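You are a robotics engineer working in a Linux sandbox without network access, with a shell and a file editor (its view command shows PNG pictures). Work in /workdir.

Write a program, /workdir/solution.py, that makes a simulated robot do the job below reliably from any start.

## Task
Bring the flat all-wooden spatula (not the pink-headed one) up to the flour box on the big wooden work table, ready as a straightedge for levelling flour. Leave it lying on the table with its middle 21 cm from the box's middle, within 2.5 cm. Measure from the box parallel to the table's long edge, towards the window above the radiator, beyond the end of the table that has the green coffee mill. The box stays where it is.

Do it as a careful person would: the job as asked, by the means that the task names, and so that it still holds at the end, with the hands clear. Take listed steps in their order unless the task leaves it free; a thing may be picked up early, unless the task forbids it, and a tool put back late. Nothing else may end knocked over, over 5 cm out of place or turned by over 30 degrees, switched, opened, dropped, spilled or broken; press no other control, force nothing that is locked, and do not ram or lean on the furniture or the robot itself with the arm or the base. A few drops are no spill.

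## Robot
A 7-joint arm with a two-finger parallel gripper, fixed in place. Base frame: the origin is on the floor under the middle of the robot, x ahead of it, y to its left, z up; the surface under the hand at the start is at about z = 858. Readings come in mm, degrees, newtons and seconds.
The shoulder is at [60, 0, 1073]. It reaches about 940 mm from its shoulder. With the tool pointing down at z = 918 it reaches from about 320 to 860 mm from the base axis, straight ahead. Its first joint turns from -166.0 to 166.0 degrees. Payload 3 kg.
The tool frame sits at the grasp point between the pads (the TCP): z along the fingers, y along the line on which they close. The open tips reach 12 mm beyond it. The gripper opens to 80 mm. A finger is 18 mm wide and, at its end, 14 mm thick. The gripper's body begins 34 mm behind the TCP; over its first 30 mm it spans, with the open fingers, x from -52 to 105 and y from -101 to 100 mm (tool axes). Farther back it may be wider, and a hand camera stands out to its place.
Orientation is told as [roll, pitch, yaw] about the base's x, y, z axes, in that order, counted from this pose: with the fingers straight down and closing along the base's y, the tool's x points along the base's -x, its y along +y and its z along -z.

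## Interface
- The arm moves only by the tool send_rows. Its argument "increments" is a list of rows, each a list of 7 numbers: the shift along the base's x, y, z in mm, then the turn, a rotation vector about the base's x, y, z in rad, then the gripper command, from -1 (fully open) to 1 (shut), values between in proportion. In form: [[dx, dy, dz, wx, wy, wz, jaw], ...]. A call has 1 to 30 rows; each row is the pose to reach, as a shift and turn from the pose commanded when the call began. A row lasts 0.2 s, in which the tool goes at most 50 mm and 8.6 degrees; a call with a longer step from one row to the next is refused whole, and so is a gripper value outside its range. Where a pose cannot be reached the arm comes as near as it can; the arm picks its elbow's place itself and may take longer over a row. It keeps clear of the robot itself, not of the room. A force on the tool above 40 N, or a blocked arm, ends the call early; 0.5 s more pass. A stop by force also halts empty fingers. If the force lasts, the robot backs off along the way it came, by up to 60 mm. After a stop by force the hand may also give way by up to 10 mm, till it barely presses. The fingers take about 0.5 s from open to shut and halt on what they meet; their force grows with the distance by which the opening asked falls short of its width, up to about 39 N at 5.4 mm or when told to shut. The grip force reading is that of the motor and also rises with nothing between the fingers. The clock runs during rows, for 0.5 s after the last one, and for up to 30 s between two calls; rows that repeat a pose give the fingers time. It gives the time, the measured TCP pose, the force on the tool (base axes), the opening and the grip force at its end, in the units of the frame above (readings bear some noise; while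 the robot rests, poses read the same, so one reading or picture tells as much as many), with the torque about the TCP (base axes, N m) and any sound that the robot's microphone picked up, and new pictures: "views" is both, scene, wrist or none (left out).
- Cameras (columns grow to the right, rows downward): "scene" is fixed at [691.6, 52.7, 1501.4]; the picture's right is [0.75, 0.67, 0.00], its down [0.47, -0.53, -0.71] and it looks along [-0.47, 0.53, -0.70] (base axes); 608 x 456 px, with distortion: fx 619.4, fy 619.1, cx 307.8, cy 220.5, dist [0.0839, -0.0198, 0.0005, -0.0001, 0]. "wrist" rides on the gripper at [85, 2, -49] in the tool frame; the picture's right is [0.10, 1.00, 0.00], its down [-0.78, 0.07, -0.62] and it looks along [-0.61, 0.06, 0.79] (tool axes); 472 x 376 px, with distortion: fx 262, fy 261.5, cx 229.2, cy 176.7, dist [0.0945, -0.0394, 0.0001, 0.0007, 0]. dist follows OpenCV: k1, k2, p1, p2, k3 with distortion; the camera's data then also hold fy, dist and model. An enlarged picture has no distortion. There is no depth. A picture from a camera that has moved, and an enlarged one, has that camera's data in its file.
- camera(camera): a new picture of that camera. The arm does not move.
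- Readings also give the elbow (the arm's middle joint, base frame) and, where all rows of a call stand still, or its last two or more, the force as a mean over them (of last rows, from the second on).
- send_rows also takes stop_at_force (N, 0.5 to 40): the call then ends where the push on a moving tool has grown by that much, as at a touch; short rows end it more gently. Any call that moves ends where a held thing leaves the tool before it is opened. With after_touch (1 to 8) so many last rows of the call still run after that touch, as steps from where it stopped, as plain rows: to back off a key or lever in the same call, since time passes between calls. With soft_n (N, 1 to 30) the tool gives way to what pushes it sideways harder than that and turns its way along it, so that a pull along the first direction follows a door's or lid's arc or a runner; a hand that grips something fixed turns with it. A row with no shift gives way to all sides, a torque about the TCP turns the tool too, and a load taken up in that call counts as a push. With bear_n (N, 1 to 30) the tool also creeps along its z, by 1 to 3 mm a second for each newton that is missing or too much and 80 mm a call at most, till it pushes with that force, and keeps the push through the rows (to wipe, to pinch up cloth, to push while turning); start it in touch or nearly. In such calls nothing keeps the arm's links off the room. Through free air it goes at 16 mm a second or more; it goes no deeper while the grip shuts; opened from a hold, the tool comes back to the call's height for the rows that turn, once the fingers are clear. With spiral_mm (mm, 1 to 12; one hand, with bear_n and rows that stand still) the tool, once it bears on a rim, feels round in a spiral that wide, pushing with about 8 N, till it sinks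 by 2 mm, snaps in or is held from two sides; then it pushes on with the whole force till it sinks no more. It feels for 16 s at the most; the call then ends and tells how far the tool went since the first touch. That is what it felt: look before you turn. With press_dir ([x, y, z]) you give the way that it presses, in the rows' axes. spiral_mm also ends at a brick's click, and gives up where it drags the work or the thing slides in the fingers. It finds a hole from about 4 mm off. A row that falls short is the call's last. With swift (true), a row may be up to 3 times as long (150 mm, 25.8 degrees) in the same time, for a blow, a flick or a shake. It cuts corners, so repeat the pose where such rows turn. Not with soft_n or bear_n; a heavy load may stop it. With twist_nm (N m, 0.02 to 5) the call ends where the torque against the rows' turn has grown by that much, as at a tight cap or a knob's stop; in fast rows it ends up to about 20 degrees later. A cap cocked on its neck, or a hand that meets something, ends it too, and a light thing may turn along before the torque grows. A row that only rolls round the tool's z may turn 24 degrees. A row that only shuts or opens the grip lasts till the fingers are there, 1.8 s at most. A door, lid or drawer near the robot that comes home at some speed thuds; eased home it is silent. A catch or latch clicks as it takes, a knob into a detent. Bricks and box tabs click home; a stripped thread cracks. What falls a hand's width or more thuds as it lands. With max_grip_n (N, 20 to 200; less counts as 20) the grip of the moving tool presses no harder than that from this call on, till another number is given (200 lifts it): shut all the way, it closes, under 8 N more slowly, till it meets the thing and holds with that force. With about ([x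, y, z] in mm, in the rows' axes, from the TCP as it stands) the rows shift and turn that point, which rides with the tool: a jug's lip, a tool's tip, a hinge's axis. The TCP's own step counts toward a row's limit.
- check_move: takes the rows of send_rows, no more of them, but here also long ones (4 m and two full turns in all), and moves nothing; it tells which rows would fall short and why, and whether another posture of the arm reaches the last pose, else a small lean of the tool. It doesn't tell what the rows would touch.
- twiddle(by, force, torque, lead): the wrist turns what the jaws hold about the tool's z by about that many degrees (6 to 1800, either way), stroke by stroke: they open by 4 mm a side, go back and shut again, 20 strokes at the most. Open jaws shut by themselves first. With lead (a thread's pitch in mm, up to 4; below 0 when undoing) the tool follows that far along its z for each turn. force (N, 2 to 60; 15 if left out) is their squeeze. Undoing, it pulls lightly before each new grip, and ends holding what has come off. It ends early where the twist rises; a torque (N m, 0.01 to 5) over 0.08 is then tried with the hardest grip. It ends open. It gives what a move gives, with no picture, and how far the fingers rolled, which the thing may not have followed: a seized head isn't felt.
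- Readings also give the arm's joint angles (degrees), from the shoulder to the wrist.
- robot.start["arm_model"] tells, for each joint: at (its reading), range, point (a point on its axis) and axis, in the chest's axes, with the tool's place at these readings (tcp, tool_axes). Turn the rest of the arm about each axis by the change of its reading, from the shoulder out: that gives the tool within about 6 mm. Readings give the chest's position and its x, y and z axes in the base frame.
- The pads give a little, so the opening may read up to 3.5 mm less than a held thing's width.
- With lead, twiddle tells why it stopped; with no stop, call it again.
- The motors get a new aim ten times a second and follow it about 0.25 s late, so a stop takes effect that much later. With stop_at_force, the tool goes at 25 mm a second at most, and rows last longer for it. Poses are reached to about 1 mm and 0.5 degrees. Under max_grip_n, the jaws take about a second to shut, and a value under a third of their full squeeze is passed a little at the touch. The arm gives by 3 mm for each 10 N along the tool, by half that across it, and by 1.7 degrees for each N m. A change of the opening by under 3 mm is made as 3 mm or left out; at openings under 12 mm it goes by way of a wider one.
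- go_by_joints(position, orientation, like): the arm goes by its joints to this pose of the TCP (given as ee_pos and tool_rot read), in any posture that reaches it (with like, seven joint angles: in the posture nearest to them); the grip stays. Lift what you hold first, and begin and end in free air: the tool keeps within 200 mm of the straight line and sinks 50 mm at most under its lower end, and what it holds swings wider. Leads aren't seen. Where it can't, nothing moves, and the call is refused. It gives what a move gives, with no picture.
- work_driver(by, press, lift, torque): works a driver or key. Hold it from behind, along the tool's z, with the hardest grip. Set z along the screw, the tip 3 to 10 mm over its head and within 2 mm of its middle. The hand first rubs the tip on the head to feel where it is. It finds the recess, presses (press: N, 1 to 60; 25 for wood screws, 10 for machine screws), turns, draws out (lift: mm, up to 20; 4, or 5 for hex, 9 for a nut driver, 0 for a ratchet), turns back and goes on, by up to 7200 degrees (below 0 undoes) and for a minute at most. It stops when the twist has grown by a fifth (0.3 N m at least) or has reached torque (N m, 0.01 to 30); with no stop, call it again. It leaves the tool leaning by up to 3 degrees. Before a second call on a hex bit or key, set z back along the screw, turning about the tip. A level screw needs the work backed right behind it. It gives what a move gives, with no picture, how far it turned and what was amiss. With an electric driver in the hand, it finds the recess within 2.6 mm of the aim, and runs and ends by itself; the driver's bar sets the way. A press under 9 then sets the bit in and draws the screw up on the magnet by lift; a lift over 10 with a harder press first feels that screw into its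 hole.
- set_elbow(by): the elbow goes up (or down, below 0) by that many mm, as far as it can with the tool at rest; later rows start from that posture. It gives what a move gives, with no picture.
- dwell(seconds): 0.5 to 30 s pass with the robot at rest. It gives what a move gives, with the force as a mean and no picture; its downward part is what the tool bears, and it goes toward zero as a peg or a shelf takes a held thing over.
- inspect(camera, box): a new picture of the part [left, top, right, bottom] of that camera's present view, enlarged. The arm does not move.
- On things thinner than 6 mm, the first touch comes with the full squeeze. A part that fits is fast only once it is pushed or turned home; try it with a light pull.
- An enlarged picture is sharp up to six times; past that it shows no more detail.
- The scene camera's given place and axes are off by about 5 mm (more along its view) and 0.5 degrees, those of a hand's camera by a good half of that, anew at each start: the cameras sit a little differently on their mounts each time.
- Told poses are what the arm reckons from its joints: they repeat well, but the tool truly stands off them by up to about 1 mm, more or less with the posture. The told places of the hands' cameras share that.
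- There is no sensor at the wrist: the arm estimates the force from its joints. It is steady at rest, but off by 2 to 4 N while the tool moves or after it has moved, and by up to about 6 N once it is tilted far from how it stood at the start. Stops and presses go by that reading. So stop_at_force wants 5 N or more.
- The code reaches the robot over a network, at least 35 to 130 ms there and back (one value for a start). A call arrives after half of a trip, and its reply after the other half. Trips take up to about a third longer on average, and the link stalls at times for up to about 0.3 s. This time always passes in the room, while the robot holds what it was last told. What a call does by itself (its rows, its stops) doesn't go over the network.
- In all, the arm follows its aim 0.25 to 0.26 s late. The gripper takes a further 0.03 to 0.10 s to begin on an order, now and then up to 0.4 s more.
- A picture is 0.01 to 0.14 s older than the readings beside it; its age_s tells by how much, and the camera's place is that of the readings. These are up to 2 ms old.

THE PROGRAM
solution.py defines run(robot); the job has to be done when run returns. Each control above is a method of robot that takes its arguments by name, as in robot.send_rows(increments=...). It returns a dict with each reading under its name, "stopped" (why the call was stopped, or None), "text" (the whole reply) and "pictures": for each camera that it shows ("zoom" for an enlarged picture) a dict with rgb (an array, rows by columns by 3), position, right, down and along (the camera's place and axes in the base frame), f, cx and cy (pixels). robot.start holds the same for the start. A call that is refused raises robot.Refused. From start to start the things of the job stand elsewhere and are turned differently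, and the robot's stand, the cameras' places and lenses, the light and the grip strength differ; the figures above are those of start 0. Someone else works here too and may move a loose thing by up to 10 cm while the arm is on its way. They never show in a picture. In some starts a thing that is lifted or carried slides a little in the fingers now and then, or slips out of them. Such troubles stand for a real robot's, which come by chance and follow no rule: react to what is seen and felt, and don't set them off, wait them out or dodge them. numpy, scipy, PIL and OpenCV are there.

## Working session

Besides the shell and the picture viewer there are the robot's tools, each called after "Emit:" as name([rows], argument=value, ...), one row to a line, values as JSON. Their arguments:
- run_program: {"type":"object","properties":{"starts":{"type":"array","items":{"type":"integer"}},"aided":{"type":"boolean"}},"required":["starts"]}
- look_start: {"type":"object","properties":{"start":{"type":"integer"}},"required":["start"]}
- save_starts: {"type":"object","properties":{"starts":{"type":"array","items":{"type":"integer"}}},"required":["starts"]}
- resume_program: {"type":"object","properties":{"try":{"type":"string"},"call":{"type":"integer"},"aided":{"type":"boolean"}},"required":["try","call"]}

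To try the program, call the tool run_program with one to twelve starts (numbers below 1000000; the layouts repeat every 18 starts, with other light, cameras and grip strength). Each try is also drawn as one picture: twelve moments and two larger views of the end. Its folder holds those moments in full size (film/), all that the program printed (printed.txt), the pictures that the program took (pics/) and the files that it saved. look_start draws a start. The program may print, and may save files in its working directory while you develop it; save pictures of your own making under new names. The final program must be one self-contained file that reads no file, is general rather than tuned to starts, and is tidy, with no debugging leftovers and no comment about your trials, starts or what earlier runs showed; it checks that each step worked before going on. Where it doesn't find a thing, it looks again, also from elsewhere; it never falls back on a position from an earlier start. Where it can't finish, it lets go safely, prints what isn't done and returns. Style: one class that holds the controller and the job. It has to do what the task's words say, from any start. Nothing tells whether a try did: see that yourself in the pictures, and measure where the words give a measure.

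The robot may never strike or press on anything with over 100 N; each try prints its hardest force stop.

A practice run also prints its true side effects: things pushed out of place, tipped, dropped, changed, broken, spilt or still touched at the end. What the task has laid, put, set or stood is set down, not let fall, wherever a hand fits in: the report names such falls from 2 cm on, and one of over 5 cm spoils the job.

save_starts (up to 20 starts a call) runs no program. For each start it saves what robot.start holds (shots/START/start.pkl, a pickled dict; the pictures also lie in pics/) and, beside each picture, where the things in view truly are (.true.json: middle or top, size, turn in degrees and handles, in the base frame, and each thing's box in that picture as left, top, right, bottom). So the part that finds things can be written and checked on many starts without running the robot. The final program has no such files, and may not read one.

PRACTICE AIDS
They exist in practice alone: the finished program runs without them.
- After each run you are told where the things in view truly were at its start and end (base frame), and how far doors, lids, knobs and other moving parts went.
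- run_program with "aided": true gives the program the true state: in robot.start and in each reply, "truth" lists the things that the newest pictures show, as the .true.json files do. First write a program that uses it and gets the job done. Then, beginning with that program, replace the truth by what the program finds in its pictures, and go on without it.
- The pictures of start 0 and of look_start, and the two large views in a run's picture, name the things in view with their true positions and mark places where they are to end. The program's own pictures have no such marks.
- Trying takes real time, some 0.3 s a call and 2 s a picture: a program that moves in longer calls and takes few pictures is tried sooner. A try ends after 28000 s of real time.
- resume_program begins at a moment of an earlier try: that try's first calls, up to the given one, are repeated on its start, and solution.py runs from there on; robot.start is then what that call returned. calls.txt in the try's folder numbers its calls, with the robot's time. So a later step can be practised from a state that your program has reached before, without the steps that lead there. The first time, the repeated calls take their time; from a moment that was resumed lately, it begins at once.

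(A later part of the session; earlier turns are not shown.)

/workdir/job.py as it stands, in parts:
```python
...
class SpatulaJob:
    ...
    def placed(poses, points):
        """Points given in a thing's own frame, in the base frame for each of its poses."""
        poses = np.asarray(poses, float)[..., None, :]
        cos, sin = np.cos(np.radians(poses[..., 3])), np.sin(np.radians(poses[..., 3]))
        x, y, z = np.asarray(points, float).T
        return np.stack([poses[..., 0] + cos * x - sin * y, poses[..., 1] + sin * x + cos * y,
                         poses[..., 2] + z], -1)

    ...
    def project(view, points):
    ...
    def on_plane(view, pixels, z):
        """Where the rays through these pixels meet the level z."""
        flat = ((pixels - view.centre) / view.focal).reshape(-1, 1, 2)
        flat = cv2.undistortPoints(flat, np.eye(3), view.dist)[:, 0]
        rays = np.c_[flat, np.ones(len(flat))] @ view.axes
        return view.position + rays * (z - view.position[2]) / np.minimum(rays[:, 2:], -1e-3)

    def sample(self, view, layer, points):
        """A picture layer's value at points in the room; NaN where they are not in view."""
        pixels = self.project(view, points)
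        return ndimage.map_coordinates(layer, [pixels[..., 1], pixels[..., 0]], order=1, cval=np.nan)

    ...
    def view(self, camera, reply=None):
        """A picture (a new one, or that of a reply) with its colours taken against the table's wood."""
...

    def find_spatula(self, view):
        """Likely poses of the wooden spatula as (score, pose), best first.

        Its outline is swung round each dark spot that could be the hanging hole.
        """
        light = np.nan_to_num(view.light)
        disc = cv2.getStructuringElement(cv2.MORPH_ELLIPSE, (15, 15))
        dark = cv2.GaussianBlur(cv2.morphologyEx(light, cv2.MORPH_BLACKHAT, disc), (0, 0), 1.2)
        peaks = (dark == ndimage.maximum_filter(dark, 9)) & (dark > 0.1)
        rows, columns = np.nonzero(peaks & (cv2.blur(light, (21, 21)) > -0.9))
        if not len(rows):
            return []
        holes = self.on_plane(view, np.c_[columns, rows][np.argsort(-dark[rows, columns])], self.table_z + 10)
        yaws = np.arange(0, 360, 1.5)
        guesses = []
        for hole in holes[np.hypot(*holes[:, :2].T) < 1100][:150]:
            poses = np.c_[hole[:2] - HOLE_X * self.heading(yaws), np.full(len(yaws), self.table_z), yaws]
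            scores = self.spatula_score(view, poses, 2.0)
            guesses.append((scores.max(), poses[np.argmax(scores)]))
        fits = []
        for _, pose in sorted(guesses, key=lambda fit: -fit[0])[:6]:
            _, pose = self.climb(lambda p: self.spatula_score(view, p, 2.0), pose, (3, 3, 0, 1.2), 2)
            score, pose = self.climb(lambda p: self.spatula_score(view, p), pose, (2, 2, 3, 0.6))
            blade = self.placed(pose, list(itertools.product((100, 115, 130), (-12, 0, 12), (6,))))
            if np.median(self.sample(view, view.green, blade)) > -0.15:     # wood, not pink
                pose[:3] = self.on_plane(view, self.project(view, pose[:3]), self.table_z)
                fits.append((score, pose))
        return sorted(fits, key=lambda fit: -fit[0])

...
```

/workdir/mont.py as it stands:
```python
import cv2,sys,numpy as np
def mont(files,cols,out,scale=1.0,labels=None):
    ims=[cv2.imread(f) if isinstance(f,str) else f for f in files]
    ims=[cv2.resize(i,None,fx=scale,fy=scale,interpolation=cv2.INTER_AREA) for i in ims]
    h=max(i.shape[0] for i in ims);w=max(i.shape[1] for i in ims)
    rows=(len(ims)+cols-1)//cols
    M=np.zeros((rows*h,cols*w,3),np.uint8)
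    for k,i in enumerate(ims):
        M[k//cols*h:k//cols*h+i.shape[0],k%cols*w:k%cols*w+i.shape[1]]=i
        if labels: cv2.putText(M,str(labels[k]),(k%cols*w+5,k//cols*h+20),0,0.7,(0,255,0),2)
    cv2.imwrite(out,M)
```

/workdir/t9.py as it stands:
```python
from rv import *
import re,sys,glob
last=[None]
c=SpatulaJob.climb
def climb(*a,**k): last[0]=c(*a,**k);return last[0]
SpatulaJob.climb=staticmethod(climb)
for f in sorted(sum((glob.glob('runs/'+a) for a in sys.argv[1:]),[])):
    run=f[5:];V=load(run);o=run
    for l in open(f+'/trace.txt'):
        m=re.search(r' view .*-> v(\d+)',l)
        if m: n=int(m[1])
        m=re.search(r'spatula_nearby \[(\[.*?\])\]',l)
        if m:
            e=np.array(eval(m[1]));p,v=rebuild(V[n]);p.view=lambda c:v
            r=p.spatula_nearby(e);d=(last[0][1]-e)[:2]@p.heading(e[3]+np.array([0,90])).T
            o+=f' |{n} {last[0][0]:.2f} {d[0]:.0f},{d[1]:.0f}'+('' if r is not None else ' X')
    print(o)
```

View /workdir/pics/m.png

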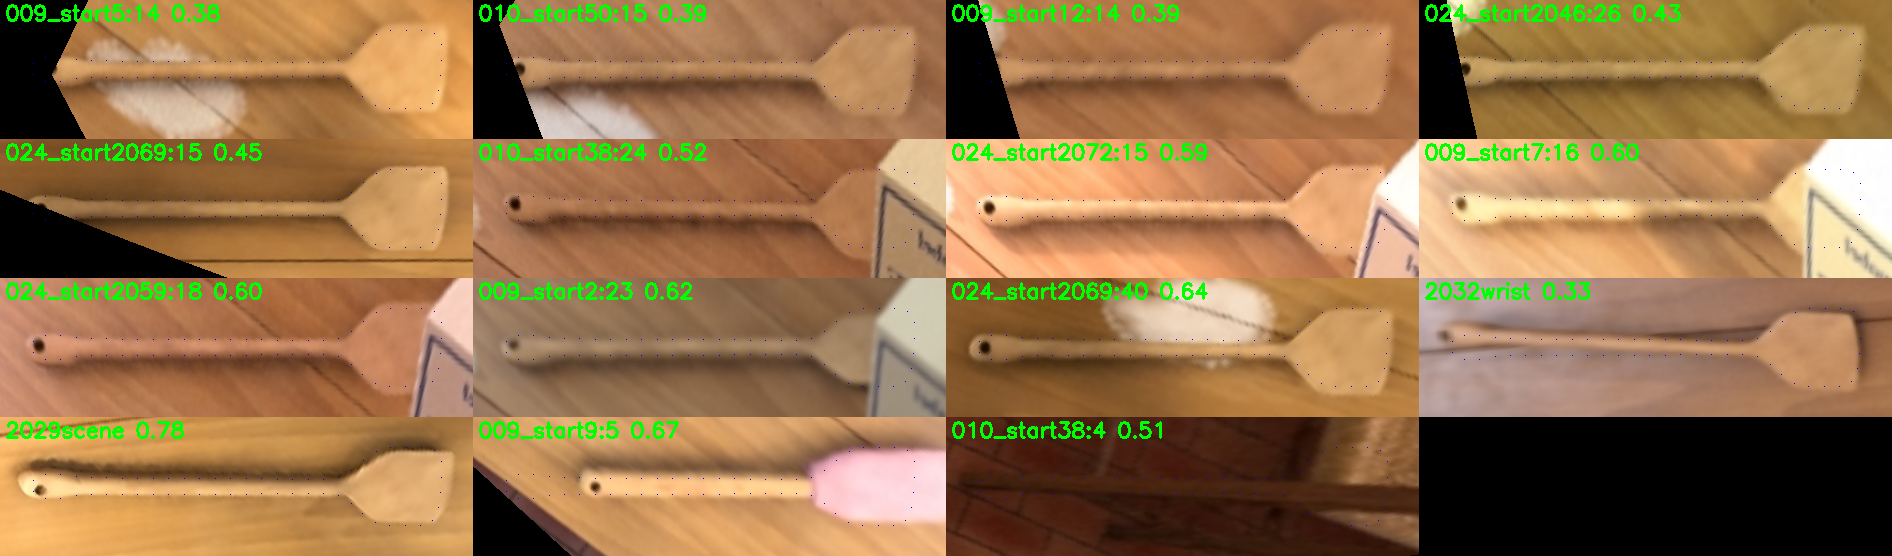

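```bash
cd /workdir && python3 - <<'E'
s=open('job.py').read()
old=s[s.index("            blade = self.placed(pose, list(itertools.product((100"):s.index("                pose[:3] = self.on_plane(view, self.project(view, pose[:3])")]
s=s.replace(old,"            if not self.pink_headed(view, pose):\n")
s=s.replace('''    def find_spatula(self, view):
''','''    def pink_headed(self, view, pose):
        """Whether the blade is pinker than its handle; an overexposed one tells nothing."""
        blade = self.placed(pose, list(itertools.product((90, 105, 120), (-10, 0, 10), (6,))))
        handle = self.placed(pose, [(x, 0, 10) for x in range(-90, 21, 10)])
        tint = np.median(self.sample(view, view.green, blade)) - np.median(self.sample(view, view.green, handle))
        return not (tint > -0.08 or np.median(self.sample(view, view.rgb[..., 1].astype(float), blade)) > 248)

    def find_spatula(self, view):
''')
open('job.py','w').write(s)
E
python3 t9.py '009*' '010*' '024*' 2>/dev/null > /tmp/new9.txt &
mkdir -p /tmp/o && cp job_v4.py /tmp/o/job.py && cp rv.py mont.py t9.py /tmp/o/ && ln -sfn /workdir/runs /tmp/o/runs && (cd /tmp/o && python3 t9.py '009*' '010*' '024*' 2>/dev/null > /tmp/old9.txt); wait; paste -d'\n' /tmp/old9.txt /tmp/new9.txt | grep '|' | sed 's/_start/_/' | cut -c1-200
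```

```text
009_10 |9 0.98 0,0 |10 0.93 -3,-0 |11 1.00 -0,-0 |13 0.97 -0,0
009_10 |9 0.99 -0,-0 |10 0.99 -1,-1 |11 1.00 -0,-0 |13 0.99 -1,-0
009_12 |9 0.68 1,1 |10 0.67 -3,11 |11 1.00 -2,0 |13 0.93 -1,-0
009_12 |9 0.69 1,1 |10 0.67 -3,12 |11 1.00 -1,0 |13 0.97 -0,1
009_13 |9 0.12 -11,6 X |15 0.96 -0,-3 |16 0.81 -3,-2 |17 1.00 0,0 |24 0.94 -2,-5 |25 0.83 -3,-6 |26 1.00 0,0 |28 0.96 -1,-0
009_13 |9 0.09 -24,9 X |15 0.96 -0,-3 |16 0.81 -3,-2 |17 1.00 0,0 |24 0.94 -2,-5 |25 0.83 -3,-5 |26 1.00 0,0 |28 0.99 0,0
009_15 |9 0.99 -1,-1 |10 0.97 -1,-1 |11 1.00 -2,-0 |13 0.99 -0,-0
009_15 |9 0.99 -1,-1 |10 0.97 -1,-1 |11 1.00 -2,-0 |13 0.99 -1,-0
009_16 |9 0.99 0,-0 |10 0.98 0,0 |11 0.97 1,-0 |13 0.96 0,0
009_16 |9 1.00 0,0 |10 0.99 0,0 |11 0.99 0,0 |13 0.97 0,1
009_2 |9 0.93 6,-3 |10 0.93 2,-3 |11 0.96 2,-1 |18 0.96 3,-4 |19 0.91 2,-4 |20 0.98 1,1 |22 0.99 0,-1
009_2 |9 0.93 5,-3 |10 0.93 2,-4 |11 0.96 2,1 |18 0.96 3,-4 |19 0.91 2,-4 |20 0.98 1,0 |22 0.99 0,-1
009_3 |9 0.87 2,-1 |10 0.85 -1,-1 |11 1.00 -0,-0 |13 0.92 0,-1
009_3 |9 0.87 2,-1 |10 0.88 -1,-7 |11 1.00 -0,-0 |13 0.95 0,-2
009_4 |9 0.90 -48,10 X |15 0.96 3,-2 |16 0.96 0,-4 |17 0.99 1,0 |24 0.96 2,-4 |25 0.95 2,-4 |26 0.90 3,-1 |28 0.98 1,-0
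009_4 |9 0.90 -48,10 X |15 0.96 3,-2 |16 0.96 0,-4 |17 0.99 0,-0 |24 0.96 2,-4 |25 0.95 2,-5 |26 0.90 3,-1 |28 0.98 1,0
009_5 |9 0.98 -1,4 |10 0.89 -5,4 |11 1.00 -2,-0 |13 0.92 -2,0
009_5 |9 0.98 -1,4 |10 0.89 -5,4 |11 1.00 -2,-0 |13 0.93 -2,-0
009_6 |9 0.90 1,1 |10 0.94 2,1 |11 0.96 2,0 |13 0.94 1,-6
009_6 |9 0.91 1,2 |10 0.94 2,1 |11 0.96 2,0 |13 0.98 0,-3
009_7 |11 0.93 3,3 |12 0.93 2,3 |13 0.89 3,1 |15 0.94 1,1
009_7 |11 0.95 3,3 |12 0.93 2,3 |13 0.89 3,1 |15 0.97 0,0
009_9 |9 0.98 -1,4 |10 0.98 0,4 |11 1.00 0,1 |18 0.99 -0,4 |19 0.92 -3,5 |20 1.00 0,0 |22 0.99 -0,-0
009_9 |9 0.98 -1,4 |10 0.98 0,4 |11 1.00 0,1 |18 0.99 -0,4 |19 0.92 -3,5 |20 1.00 0,0 |22 0.99 -1,0
010_36 |10 0.85 -52,-2 X |17 0.93 -3,-2 |18 0.94 -3,-3 |19 0.99 -3,1 |27 0.92 -3,-2 |28 0.96 -3,-6 |29 1.00 -2,0 |31 0.87 -2,-1
010_36 |10 0.85 -52,-2 X |17 0.93 -3,-2 |18 0.94 -3,-3 |19 0.99 -3,1 |27 0.92 -3,-2 |28 0.96 -3,-5 |29 1.00 -2,0 |31 0.97 -1,0
010_37 |10 1.00 -0,-1 |11 0.99 -1,-1 |12 1.00 -1,0 |14 0.95 -0,-0
010_37 |10 1.00 -0,-1 |11 0.99 -1,-1 |12 1.00 -1,0 |14 0.95 -0,-0
010_38 |12 0.22 -29,-7 X |19 0.93 2,-6 |20 0.85 -2,-10 |21 1.00 -0,-0 |23 1.00 -0,0
010_38 |12 0.25 -34,-9 X |19 0.94 1,-6 |20 0.85 -2,-10 |21 1.00 -0,-0 |23 1.00 -0,0
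010_43 |10 0.94 4,1 |11 0.92 3,2 |12 0.88 3,-0 |14 0.96 0,-5
010_43 |10 0.95 3,1 |11 0.93 3,1 |12 0.89 3,1 |14 0.98 -0,-8
010_45 |10 0.97 2,-2 |11 0.93 -3,-4 |12 0.98 -8,-1 |14 1.00 -0,-0
010_45 |10 0.97 2,-2 |11 0.93 -3,-4 |12 0.98 -8,-1 |14 1.00 -0,-0
010_47 |10 0.96 1,-1 |11 0.91 -0,-1 |12 1.00 -0,0 |14 0.68 -0,2
010_47 |10 0.96 1,-1 |11 0.91 -0,-1 |12 1.00 -0,0 |14 0.68 -0,2
010_48 |10 0.97 1,1 |11 1.00 -1,-0 |12 1.00 -1,-0 |14 0.95 1,1
010_48 |10 0.97 1,1 |11 1.00 -1,-0 |12 1.00 -1,0 |14 0.95 1,1
010_50 |10 0.98 1,-0 |11 0.97 0,0 |12 1.00 0,0 |14 0.80 -0,-4
010_50 |10 0.98 1,-0 |11 0.97 0,0 |12 1.00 0,0 |14 0.80 -0,-4
010_52 |13 0.51 -46,2 X |21 0.99 0,-3 |22 0.98 -1,-3 |23 1.00 0,0 |28 0.96 2,1 |29 0.95 2,1 |30 0.93 1,-0 |32 0.99 0,-0
010_52 |13 0.24 6,14 X |21 0.99 0,-3 |22 0.98 -1,-3 |23 1.00 0,0 |28 0.97 2,1 |29 0.95 2,-0 |30 0.93 1,-0 |32 0.99 -0,0
010_53 |10 0.99 0,1 |11 0.98 -0,2 |12 1.00 0,0 |14 0.80 -2,1
010_53 |10 0.99 0,1 |11 0.98 -0,2 |12 1.00 0,0 |14 0.80 -2,1
024_1015 |10 0.99 -2,-1 |11 0.98 -5,-0 |12 0.99 -4,-0 |14 0.97 0,-1
024_1015 |10 0.99 -2,-1 |11 0.98 -5,-0 |12 0.99 -4,-0 |14 1.00 0,0
024_2030 |10 1.00 0,0 |11 0.97 -1,-0 |12 1.00 0,0 |17 1.00 0,0 |18 0.95 1,1 |19 0.95 1,0 |24 1.00 -0,-0 |25 0.96 1,-1 |26 0.98 -0,-6 |28 0.87 0,-5
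024_2030 |10 1.00 0,0 |11 0.97 -1,-0 |12 1.00 0,0 |17 1.00 0,0 |18 0.97 1,1 |19 0.96 1,0 |24 1.00 -0,-0 |25 0.98 1,-0 |26 0.99 -0,-5 |28 0.86 0,-8
024_2046 |11 0.90 2,-1 |12 0.80 -0,-7 |13 1.00 0,0 |21 0.92 -1,-1 |22 0.84 -1,-1 |23 1.00 -1,0 |25 1.00 -1,0
024_2046 |11 0.90 2,-1 |12 0.80 -0,-7 |13 1.00 0,0 |21 0.92 -1,-1 |22 0.85 -1,-1 |23 1.00 -1,0 |25 1.00 -1,0
024_2057 |10 1.00 0,0 |11 0.97 -1,-1 |12 1.00 -0,0 |14 0.98 -0,-1
024_2057 |10 1.00 0,0 |11 0.97 -1,-1 |12 1.00 -0,0 |14 0.98 -0,-1
024_2059 |13 0.98 0,-3 |14 0.98 1,-2 |15 0.98 0,-0 |17 0.96 1,1
024_2059 |13 0.98 -0,-3 |14 0.99 1,-2 |15 0.99 0,-0 |17 0.98 0,-4
024_2068 |17 1.00 -1,0 |18 0.99 -3,-0 |19 0.99 -3,0
024_2068 |17 1.00 -1,0 |18 0.99 -3,-0 |19 0.99 -3,0
024_2069 |11 0.97 2,-1 |12 0.85 5,-2 |13 0.84 6,-3 |22 0.98 1,-0 |23 0.88 3,2 |24 0.87 3,-4 |32 0.96 3,-0 |33 0.88 3,2 |34 0.86 4,-3 |42 0.97 2,1 |43 0.82 4,-3 |44 0.86 3,-8 |46 0.96 0,-6
024_2069 |11 0.97 2,-1 |12 0.85 5,-2 |13 0.85 5,0 |22 0.98 1,-0 |23 0.88 3,2 |24 0.87 3,-7 |32 0.96 2,-0 |33 0.89 3,2 |34 0.87 4,0 |42 0.98 2,-0 |43 0.82 4,-3 |44 0.87 3,-8 |46 0.96 -0,-7
024_2072 |10 0.98 -0,0 |11 0.99 -2,-1 |12 0.89 1,-8 |14 0.90 -3,-5
024_2072 |10 0.98 -0,0 |11 0.99 -2,-1 |12 1.00 -2,0 |14 0.99 -2,-0
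024_2093 |10 0.90 5,-2 |11 0.84 4,-3 |12 0.74 5,-10 |14 0.90 -3,-4
024_2093 |10 0.98 -0,-0 |11 0.87 -1,-6 |12 1.00 0,-0 |14 0.92 -3,-13
```

```bash
cd /workdir && cat job.py tail.py > solution.py
```

```text
(no output)
```

Emit:
run_program(starts=[2050,2017,2094,2005,2104,2101,2009,2016,2105,2066,2054,2043])

```text
start 2050: the program ran to its end; ended at 288 s after 193 calls; force stops 0; side effects: none; picture: runs/025_start2050/film.png
truly, at the start (base frame, mm): wooden spatula middle [425.0, 362.0, 870.0], turned -177.0 degrees; work table top [279.0, 778.0, 865.0], turned 176.0 degrees; silicone spatula middle [-160.0, 289.0, 871.0], turned 154.0 degrees
truly, at the end (base frame, mm): wooden spatula middle [425.0, 362.0, 870.0], turned -177.0 degrees; work table top [279.0, 778.0, 865.0], turned 176.0 degrees; timer dial middle [556.0, 531.0, 915.0], turned to 0.0 degrees (shut 0.0, open 330.0); wind-up timer middle [556.0, 531.0, 885.0], turned -13.0 degrees
truly, parts that move: timer dial turns from 0 (shut) to 330 (open) degrees: 0 at the start, 0 to 0 on the way, 0 at the end
Not done: the spatula still lies 497 mm from its place by the flour box.

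start 2017: the program ran to its end; ended at 84 s after 56 calls; force stops 0; side effects: none; picture: runs/025_start2017/film.png
truly, at the start (base frame, mm): wooden spatula middle [497.0, 128.0, 867.0], turned 89.0 degrees; work table top [842.0, 497.0, 861.0], turned 88.0 degrees
truly, at the end (base frame, mm): wooden spatula middle [563.0, 508.0, 867.0], turned 125.0 degrees; work table top [842.0, 497.0, 861.0], turned 88.0 degrees; flour box middle [573.0, 714.0, 951.0], turned 88.0 degrees; wind-up timer middle [641.0, 127.0, 881.0], turned -149.0 degrees
truly, parts that move: timer dial turns from 0 (shut) to 330 (open) degrees: 0 at the start, 0 to 0 on the way, 0 at the end
Done: the spatula lies 2 mm from its place by the flour box.

start 2094: the program ran to its end; ended at 108 s after 81 calls; force stops 0; side effects: none; picture: runs/025_start2094/film.png
truly, at the start (base frame, mm): wooden spatula middle [273.0, 486.0, 866.0], turned 86.0 degrees; work table top [803.0, 477.0, 860.0], turned 91.0 degrees
truly, at the end (base frame, mm): wooden spatula middle [575.0, 505.0, 866.0], turned 51.0 degrees; work table top [803.0, 477.0, 860.0], turned 91.0 degrees; flour box middle [567.0, 718.0, 950.0], turned 91.0 degrees; timer dial middle [515.0, 93.0, 911.0], turned to 0.0 degrees (shut 0.0, open 330.0); wind-up timer middle [515.0, 93.0, 880.0], turned -111.0 degrees
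truly, parts that move: timer dial turns from 0 (shut) to 330 (open) degrees: 0 at the start, 0 to 0 on the way, 0 at the end
Done: the spatula lies 6 mm from its place by the flour box.

start 2005: the program ran to its end; ended at 143 s after 101 calls; force stops 0; side effects: none; picture: runs/025_start2005/film.png
truly, at the start (base frame, mm): wooden spatula middle [352.0, 339.0, 860.0], turned 171.0 degrees; work table top [442.0, 763.0, 854.0], turned 175.0 degrees; timer dial middle [719.0, 482.0, 904.0], turned to 0.0 degrees (shut 0.0, open 330.0); wind-up timer middle [719.0, 482.0, 874.0], turned -26.0 degrees
truly, at the end (base frame, mm): wooden spatula middle [257.0, 712.0, 860.0], turned 134.0 degrees; work table top [442.0, 763.0, 854.0], turned 175.0 degrees; flour box middle [50.0, 730.0, 944.0], turned 175.0 degrees
truly, parts that move: timer dial turns from 0 (shut) to 330 (open) degrees: 0 at the start, 0 to 0 on the way, 0 at the end; churn crank turns from 0 (shut) to 360 (open) degrees: 0 at the start, 0 to 0 on the way, 0 at the end
Done: the spatula lies 2 mm from its place by the flour box.

start 2104: the program ran to its end; ended at 137 s after 99 calls; force stops 0; side effects: none; picture: runs/025_start2104/film.png
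truly, at the start (base frame, mm): wooden spatula middle [425.0, 362.0, 861.0], turned -177.0 degrees; work table top [279.0, 778.0, 855.0], turned 176.0 degrees; flour box middle [-90.0, 769.0, 945.0], turned 176.0 degrees; timer dial middle [556.0, 531.0, 905.0], turned to 0.0 degrees (shut 0.0, open 330.0)
truly, at the end (base frame, mm): wooden spatula middle [121.0, 754.0, 861.0], turned 137.0 degrees; work table top [279.0, 778.0, 855.0], turned 176.0 degrees; flour box middle [-90.0, 769.0, 945.0], turned 176.0 degrees
truly, parts that move: timer dial turns from 0 (shut) to 330 (open) degrees: 0 at the start, 0 to 0 on the way, 0 at the end; food mill crank turns from 0 (shut) to 360 (open) degrees: -0 at the start, -0 to -0 on the way, -0 at the end
Done: the spatula lies 3 mm from its place by the flour box.

start 2101: the program ran to its end; ended at 81 s after 56 calls; force stops 0; side effects: none; picture: runs/025_start2101/film.png
truly, at the start (base frame, mm): wooden spatula middle [389.0, 135.0, 864.0], turned 91.0 degrees; timer dial middle [642.0, 108.0, 908.0], turned to 0.0 degrees (shut 0.0, open 330.0); wind-up timer middle [642.0, 108.0, 878.0], turned -66.0 degrees; cheese cube middle [609.0, -141.0, 878.0], turned 131.0 degrees; cheese cube middle [637.0, -116.0, 878.0], turned 131.0 degrees; stewed apple piece middle [417.0, -231.0, 873.0], turned 41.0 degrees; stewed apple piece middle [377.0, -237.0, 872.0], turned 47.0 degrees; stewed apple bowl middle [396.0, -248.0, 884.0], turned 41.0 degrees
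truly, at the end (base frame, mm): wooden spatula middle [639.0, 330.0, 864.0], turned 121.0 degrees; work table top [873.0, 386.0, 858.0], turned 83.0 degrees; timer dial middle [642.0, 108.0, 908.0], turned to 0.0 degrees (shut 0.0, open 330.0); wind-up timer middle [642.0, 108.0, 878.0], turned -66.0 degrees; flour box middle [665.0, 536.0, 948.0], turned 83.0 degrees
truly, parts that move: timer dial turns from 0 (shut) to 330 (open) degrees: 0 at the start, 0 to 0 on the way, 0 at the end
Done: the spatula lies 3 mm from its place by the flour box.

start 2009: the program ran to its end; ended at 77 s after 55 calls; force stops 0; side effects: none; picture: runs/025_start2009/film.png
truly, at the start (base frame, mm): wooden spatula middle [450.0, 460.0, 875.0], turned 108.0 degrees; work table top [784.0, 621.0, 869.0], turned 96.0 degrees; timer dial middle [569.0, 284.0, 920.0], turned to 0.0 degrees (shut 0.0, open 330.0); wind-up timer middle [569.0, 284.0, 889.0], turned -61.0 degrees; cheese cube middle [621.0, 77.0, 889.0], turned 110.0 degrees; cheese cube middle [634.0, 42.0, 889.0], turned 110.0 degrees; cheese cube middle [656.0, 90.0, 889.0], turned 110.0 degrees; stewed apple piece middle [498.0, -79.0, 884.0], turned 49.0 degrees; stewed apple piece middle [459.0, -91.0, 883.0], turned 55.0 degrees; saucer middle [645.0, 66.0, 881.0], turned -24.0 degrees; stewed apple bowl middle [479.0, -99.0, 895.0], turned 49.0 degrees; cheese cube middle [668.0, 55.0, 889.0], turned 110.0 degrees; stewed apple piece middle [478.0, -120.0, 885.0], turned 49.0 degrees
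truly, at the end (base frame, mm): wooden spatula middle [600.0, 653.0, 875.0], turned 54.0 degrees; work table top [784.0, 621.0, 869.0], turned 96.0 degrees; timer dial middle [569.0, 284.0, 920.0], turned to 0.0 degrees (shut 0.0, open 330.0); wind-up timer middle [569.0, 284.0, 889.0], turned -61.0 degrees
truly, parts that move: timer dial turns from 0 (shut) to 330 (open) degrees: 0 at the start, 0 to 0 on the way, 0 at the end; food mill crank turns from 0 (shut) to 360 (open) degrees: -0 at the start, -0 to -0 on the way, -0 at the end; mill paddle turns from 0 (shut) to 360 (open) degrees: -0 at the start, -0 to -0 on the way, -0 at the end
Done: the spatula lies 2 mm from its place by the flour box.

start 2016: the program ran to its end; ended at 111 s after 82 calls; force stops 0; side effects: none; picture: runs/025_start2016/film.png
truly, at the start (base frame, mm): wooden spatula middle [322.0, 462.0, 863.0], turned 80.0 degrees; work table top [780.0, 639.0, 858.0], turned 97.0 degrees; timer dial middle [553.0, 233.0, 908.0], turned to 0.0 degrees (shut 0.0, open 330.0); wind-up timer middle [553.0, 233.0, 878.0], turned -76.0 degrees; cheese cube middle [691.0, 112.0, 877.0], turned 151.0 degrees; cheese cube middle [673.0, 80.0, 877.0], turned 151.0 degrees; saucer middle [698.0, 87.0, 869.0], turned 17.0 degrees; cheese cube middle [723.0, 94.0, 877.0], turned 151.0 degrees; cheese cube middle [705.0, 62.0, 877.0], turned 151.0 degrees
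truly, at the end (base frame, mm): wooden spatula middle [535.0, 578.0, 863.0], turned 56.0 degrees; work table top [780.0, 639.0, 858.0], turned 97.0 degrees; timer dial middle [553.0, 233.0, 908.0], turned to 0.0 degrees (shut 0.0, open 330.0); wind-up timer middle [553.0, 233.0, 878.0], turned -76.0 degrees; flour box middle [507.0, 781.0, 948.0], turned 97.0 degrees
truly, parts that move: timer dial turns from 0 (shut) to 330 (open) degrees: 0 at the start, 0 to 0 on the way, 0 at the end
Done: the spatula lies 0 mm from its place by the flour box.

start 2105: the program ran to its end; ended at 81 s after 56 calls; force stops 0; side effects: none; picture: runs/025_start2105/film.png
truly, at the start (base frame, mm): wooden spatula middle [508.0, 645.0, 862.0], turned 89.0 degrees; work table top [869.0, 459.0, 856.0], turned 89.0 degrees; timer dial middle [643.0, 142.0, 906.0], turned to 0.0 degrees (shut 0.0, open 330.0); wind-up timer middle [643.0, 142.0, 876.0], turned -127.0 degrees; stewed apple piece middle [430.0, -208.0, 871.0], turned 89.0 degrees; cheese cube middle [663.0, -100.0, 876.0], turned 89.0 degrees; stewed apple bowl middle [429.0, -235.0, 882.0], turned 89.0 degrees; stewed apple piece middle [408.0, -241.0, 870.0], turned 95.0 degrees; cheese cube middle [662.0, -137.0, 876.0], turned 89.0 degrees; stewed apple piece middle [442.0, -252.0, 871.0], turned 89.0 degrees; cheese cube middle [699.0, -100.0, 876.0], turned 89.0 degrees; saucer middle [681.0, -118.0, 868.0], turned -45.0 degrees; cheese cube middle [699.0, -137.0, 876.0], turned 89.0 degrees
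truly, at the end (base frame, mm): wooden spatula middle [721.0, 467.0, 862.0], turned 53.0 degrees; work table top [869.0, 459.0, 856.0], turned 89.0 degrees; timer dial middle [643.0, 142.0, 906.0], turned to 0.0 degrees (shut 0.0, open 330.0); wind-up timer middle [643.0, 142.0, 876.0], turned -127.0 degrees; flour box middle [727.0, 676.0, 946.0], turned 89.0 degrees; food mill crank middle [1006.0, 264.0, 1088.0], turned to -0.0 degrees (shut 0.0, open 360.0); mill paddle middle [1007.0, 309.0, 1004.0], turned to -0.0 degrees (shut 0.0, open 360.0); food mill middle [1013.0, 275.0, 962.0], turned -91.0 degrees
truly, parts that move: timer dial turns from 0 (shut) to 330 (open) degrees: 0 at the start, 0 to 0 on the way, 0 at the end; food mill crank turns from 0 (shut) to 360 (open) degrees: -0 at the start, -0 to -0 on the way, -0 at the end; mill paddle turns from 0 (shut) to 360 (open) degrees: -0 at the start, -0 to -0 on the way, -0 at the end
Done: the spatula lies 4 mm from its place by the flour box.

start 2066: the program ran to its end; ended at 76 s after 56 calls; force stops 0; side effects: none; picture: runs/025_start2066/film.png
truly, at the start (base frame, mm): wooden spatula middle [566.0, 372.0, 857.0], turned 92.0 degrees; work table top [836.0, 520.0, 851.0], turned 91.0 degrees; timer dial middle [666.0, 181.0, 901.0], turned to 0.0 degrees (shut 0.0, open 330.0); wind-up timer middle [666.0, 181.0, 871.0], turned -145.0 degrees; cheese cube middle [702.0, -48.0, 871.0], turned 60.0 degrees; saucer middle [709.0, -73.0, 863.0], turned -74.0 degrees; cheese cube middle [734.0, -66.0, 871.0], turned 60.0 degrees
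truly, at the end (base frame, mm): wooden spatula middle [698.0, 513.0, 857.0], turned 51.0 degrees; work table top [836.0, 520.0, 851.0], turned 91.0 degrees; timer dial middle [666.0, 181.0, 901.0], turned to 0.0 degrees (shut 0.0, open 330.0); wind-up timer middle [666.0, 181.0, 871.0], turned -145.0 degrees; flour box middle [690.0, 722.0, 941.0], turned 91.0 degrees; mill paddle middle [980.0, 375.0, 999.0], turned to -0.0 degrees (shut 0.0, open 360.0); food mill middle [987.0, 342.0, 956.0], turned -89.0 degrees
truly, parts that move: timer dial turns from 0 (shut) to 330 (open) degrees: 0 at the start, 0 to 0 on the way, 0 at the end; food mill crank turns from 0 (shut) to 360 (open) degrees: -0 at the start, -0 to -0 on the way, -0 at the end; mill paddle turns from 0 (shut) to 360 (open) degrees: -0 at the start, -0 to -0 on the way, -0 at the end
Done: the spatula lies 2 mm from its place by the flour box.

start 2054: the program ran to its end; ended at 222 s after 154 calls; force stops 0; side effects: none; picture: runs/025_start2054/film.png
truly, at the start (base frame, mm): wooden spatula middle [697.0, 143.0, 869.0], turned 131.0 degrees; work table top [820.0, 405.0, 864.0], turned 142.0 degrees; silicone spatula middle [139.0, 268.0, 870.0], turned 130.0 degrees; flour box middle [480.0, 547.0, 954.0], turned 142.0 degrees; walnut middle [266.0, 645.0, 883.0], turned 14.0 degrees; walnut middle [291.0, 667.0, 883.0], turned -38.0 degrees; walnut middle [232.0, 674.0, 883.0], turned -133.0 degrees; walnut bowl middle [263.0, 676.0, 887.0], turned -174.0 degrees; orange half middle [3.0, 466.0, 882.0], turned 107.0 degrees; orange half middle [38.0, 565.0, 882.0], turned 112.0 degrees; walnut middle [274.0, 696.0, 883.0], turned 37.0 degrees; orange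 half middle [-106.0, 522.0, 882.0], turned 142.0 degrees
truly, at the end (base frame, mm): wooden spatula middle [647.0, 418.0, 869.0], turned 103.0 degrees; work table top [820.0, 405.0, 864.0], turned 142.0 degrees; flour box middle [480.0, 547.0, 954.0], turned 142.0 degrees
truly, parts that move: citrus press lever turns from 0 (shut) to 95 (open) degrees: 95 at the start, 95 to 95 on the way, 95 at the end; churn crank turns from 0 (shut) to 360 (open) degrees: 0 at the start, 0 to 0 on the way, 0 at the end; stoner plunger slides from 0 (shut) to 24 (open) mm: -0 at the start, -0 to -0 on the way, -0 at the end; churn paddle turns from 0 (shut) to 360 (open) degrees: 0 at the start, 0 to 0 on the way, 0 at the end; food mill crank turns from 0 (shut) to 360 (open) degrees: -0 at the start, -0 to -0 on the way, -0 at the end; mill paddle turns from 0 (shut) to 360 (open) degrees: -0 at the start, -0 to -0 on the way, -0 at the end; nutcracker lever turns from 0 (shut) to 100 (open) degrees: 100 at the start, 100 to 100 on the way, 100 at the end; timer dial turns from 0 (shut) to 330 (open) degrees: 0 at the start, 0 to 0 on the way, 0 at the end
The spatula slipped out of the fingers; looking for it again.
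Done: the spatula lies 2 mm from its place by the flour box.

start 2043: the program ran to its end; ended at 287 s after 212 calls; force stops 0; side effects: none; picture: runs/025_start2043/film.png
truly, at the start (base frame, mm): wooden spatula middle [418.0, 185.0, 872.0], turned 86.0 degrees; cheese cube middle [581.0, -55.0, 885.0], turned 131.0 degrees; cheese cube middle [605.0, -83.0, 885.0], turned 131.0 degrees; stewed apple piece middle [378.0, -241.0, 881.0], turned 137.0 degrees; stewed apple bowl middle [357.0, -239.0, 892.0], turned 137.0 degrees; saucer middle [607.0, -57.0, 877.0], turned -3.0 degrees; cheese cube middle [608.0, -31.0, 885.0], turned 131.0 degrees; stewed apple piece middle [338.0, -220.0, 881.0], turned 137.0 degrees; cheese cube middle [633.0, -58.0, 885.0], turned 131.0 degrees; stewed apple piece middle [347.0, -259.0, 880.0], turned 143.0 degrees; timer dial middle [552.0, 107.0, 916.0], turned to 0.0 degrees (shut 0.0, open 330.0); wind-up timer middle [552.0, 107.0, 886.0], turned -148.0 degrees; sponge middle [326.0, -401.0, 882.0]; bean measure middle [621.0, -423.0, 903.0], turned 174.0 degrees
truly, at the end (base frame, mm): wooden spatula middle [581.0, 368.0, 872.0], turned 125.0 degrees; work table top [852.0, 446.0, 866.0], turned 84.0 degrees; timer dial middle [552.0, 107.0, 916.0], turned to 0.0 degrees (shut 0.0, open 330.0); wind-up timer middle [552.0, 107.0, 886.0], turned -148.0 degrees; flour box middle [606.0, 575.0, 956.0], turned 84.0 degrees
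truly, parts that move: timer dial turns from 0 (shut) to 330 (open) degrees: 0 at the start, 0 to 0 on the way, 0 at the end; food mill crank turns from 0 (shut) to 360 (open) degrees: -0 at the start, -0 to -0 on the way, -0 at the end; mill paddle turns from 0 (shut) to 360 (open) degrees: -0 at the start, -0 to -0 on the way, -0 at the end
The spatula slipped out of the fingers; looking for it again.
The spatula slipped out of the fingers; looking for it again.
The spatula slipped out of the fingers; looking for it again.
The spatula slipped out of the fingers; looking for it again.
The spatula slipped out of the fingers; looking for it again.
Done: the spatula lies 2 mm from its place by the flour box.
```

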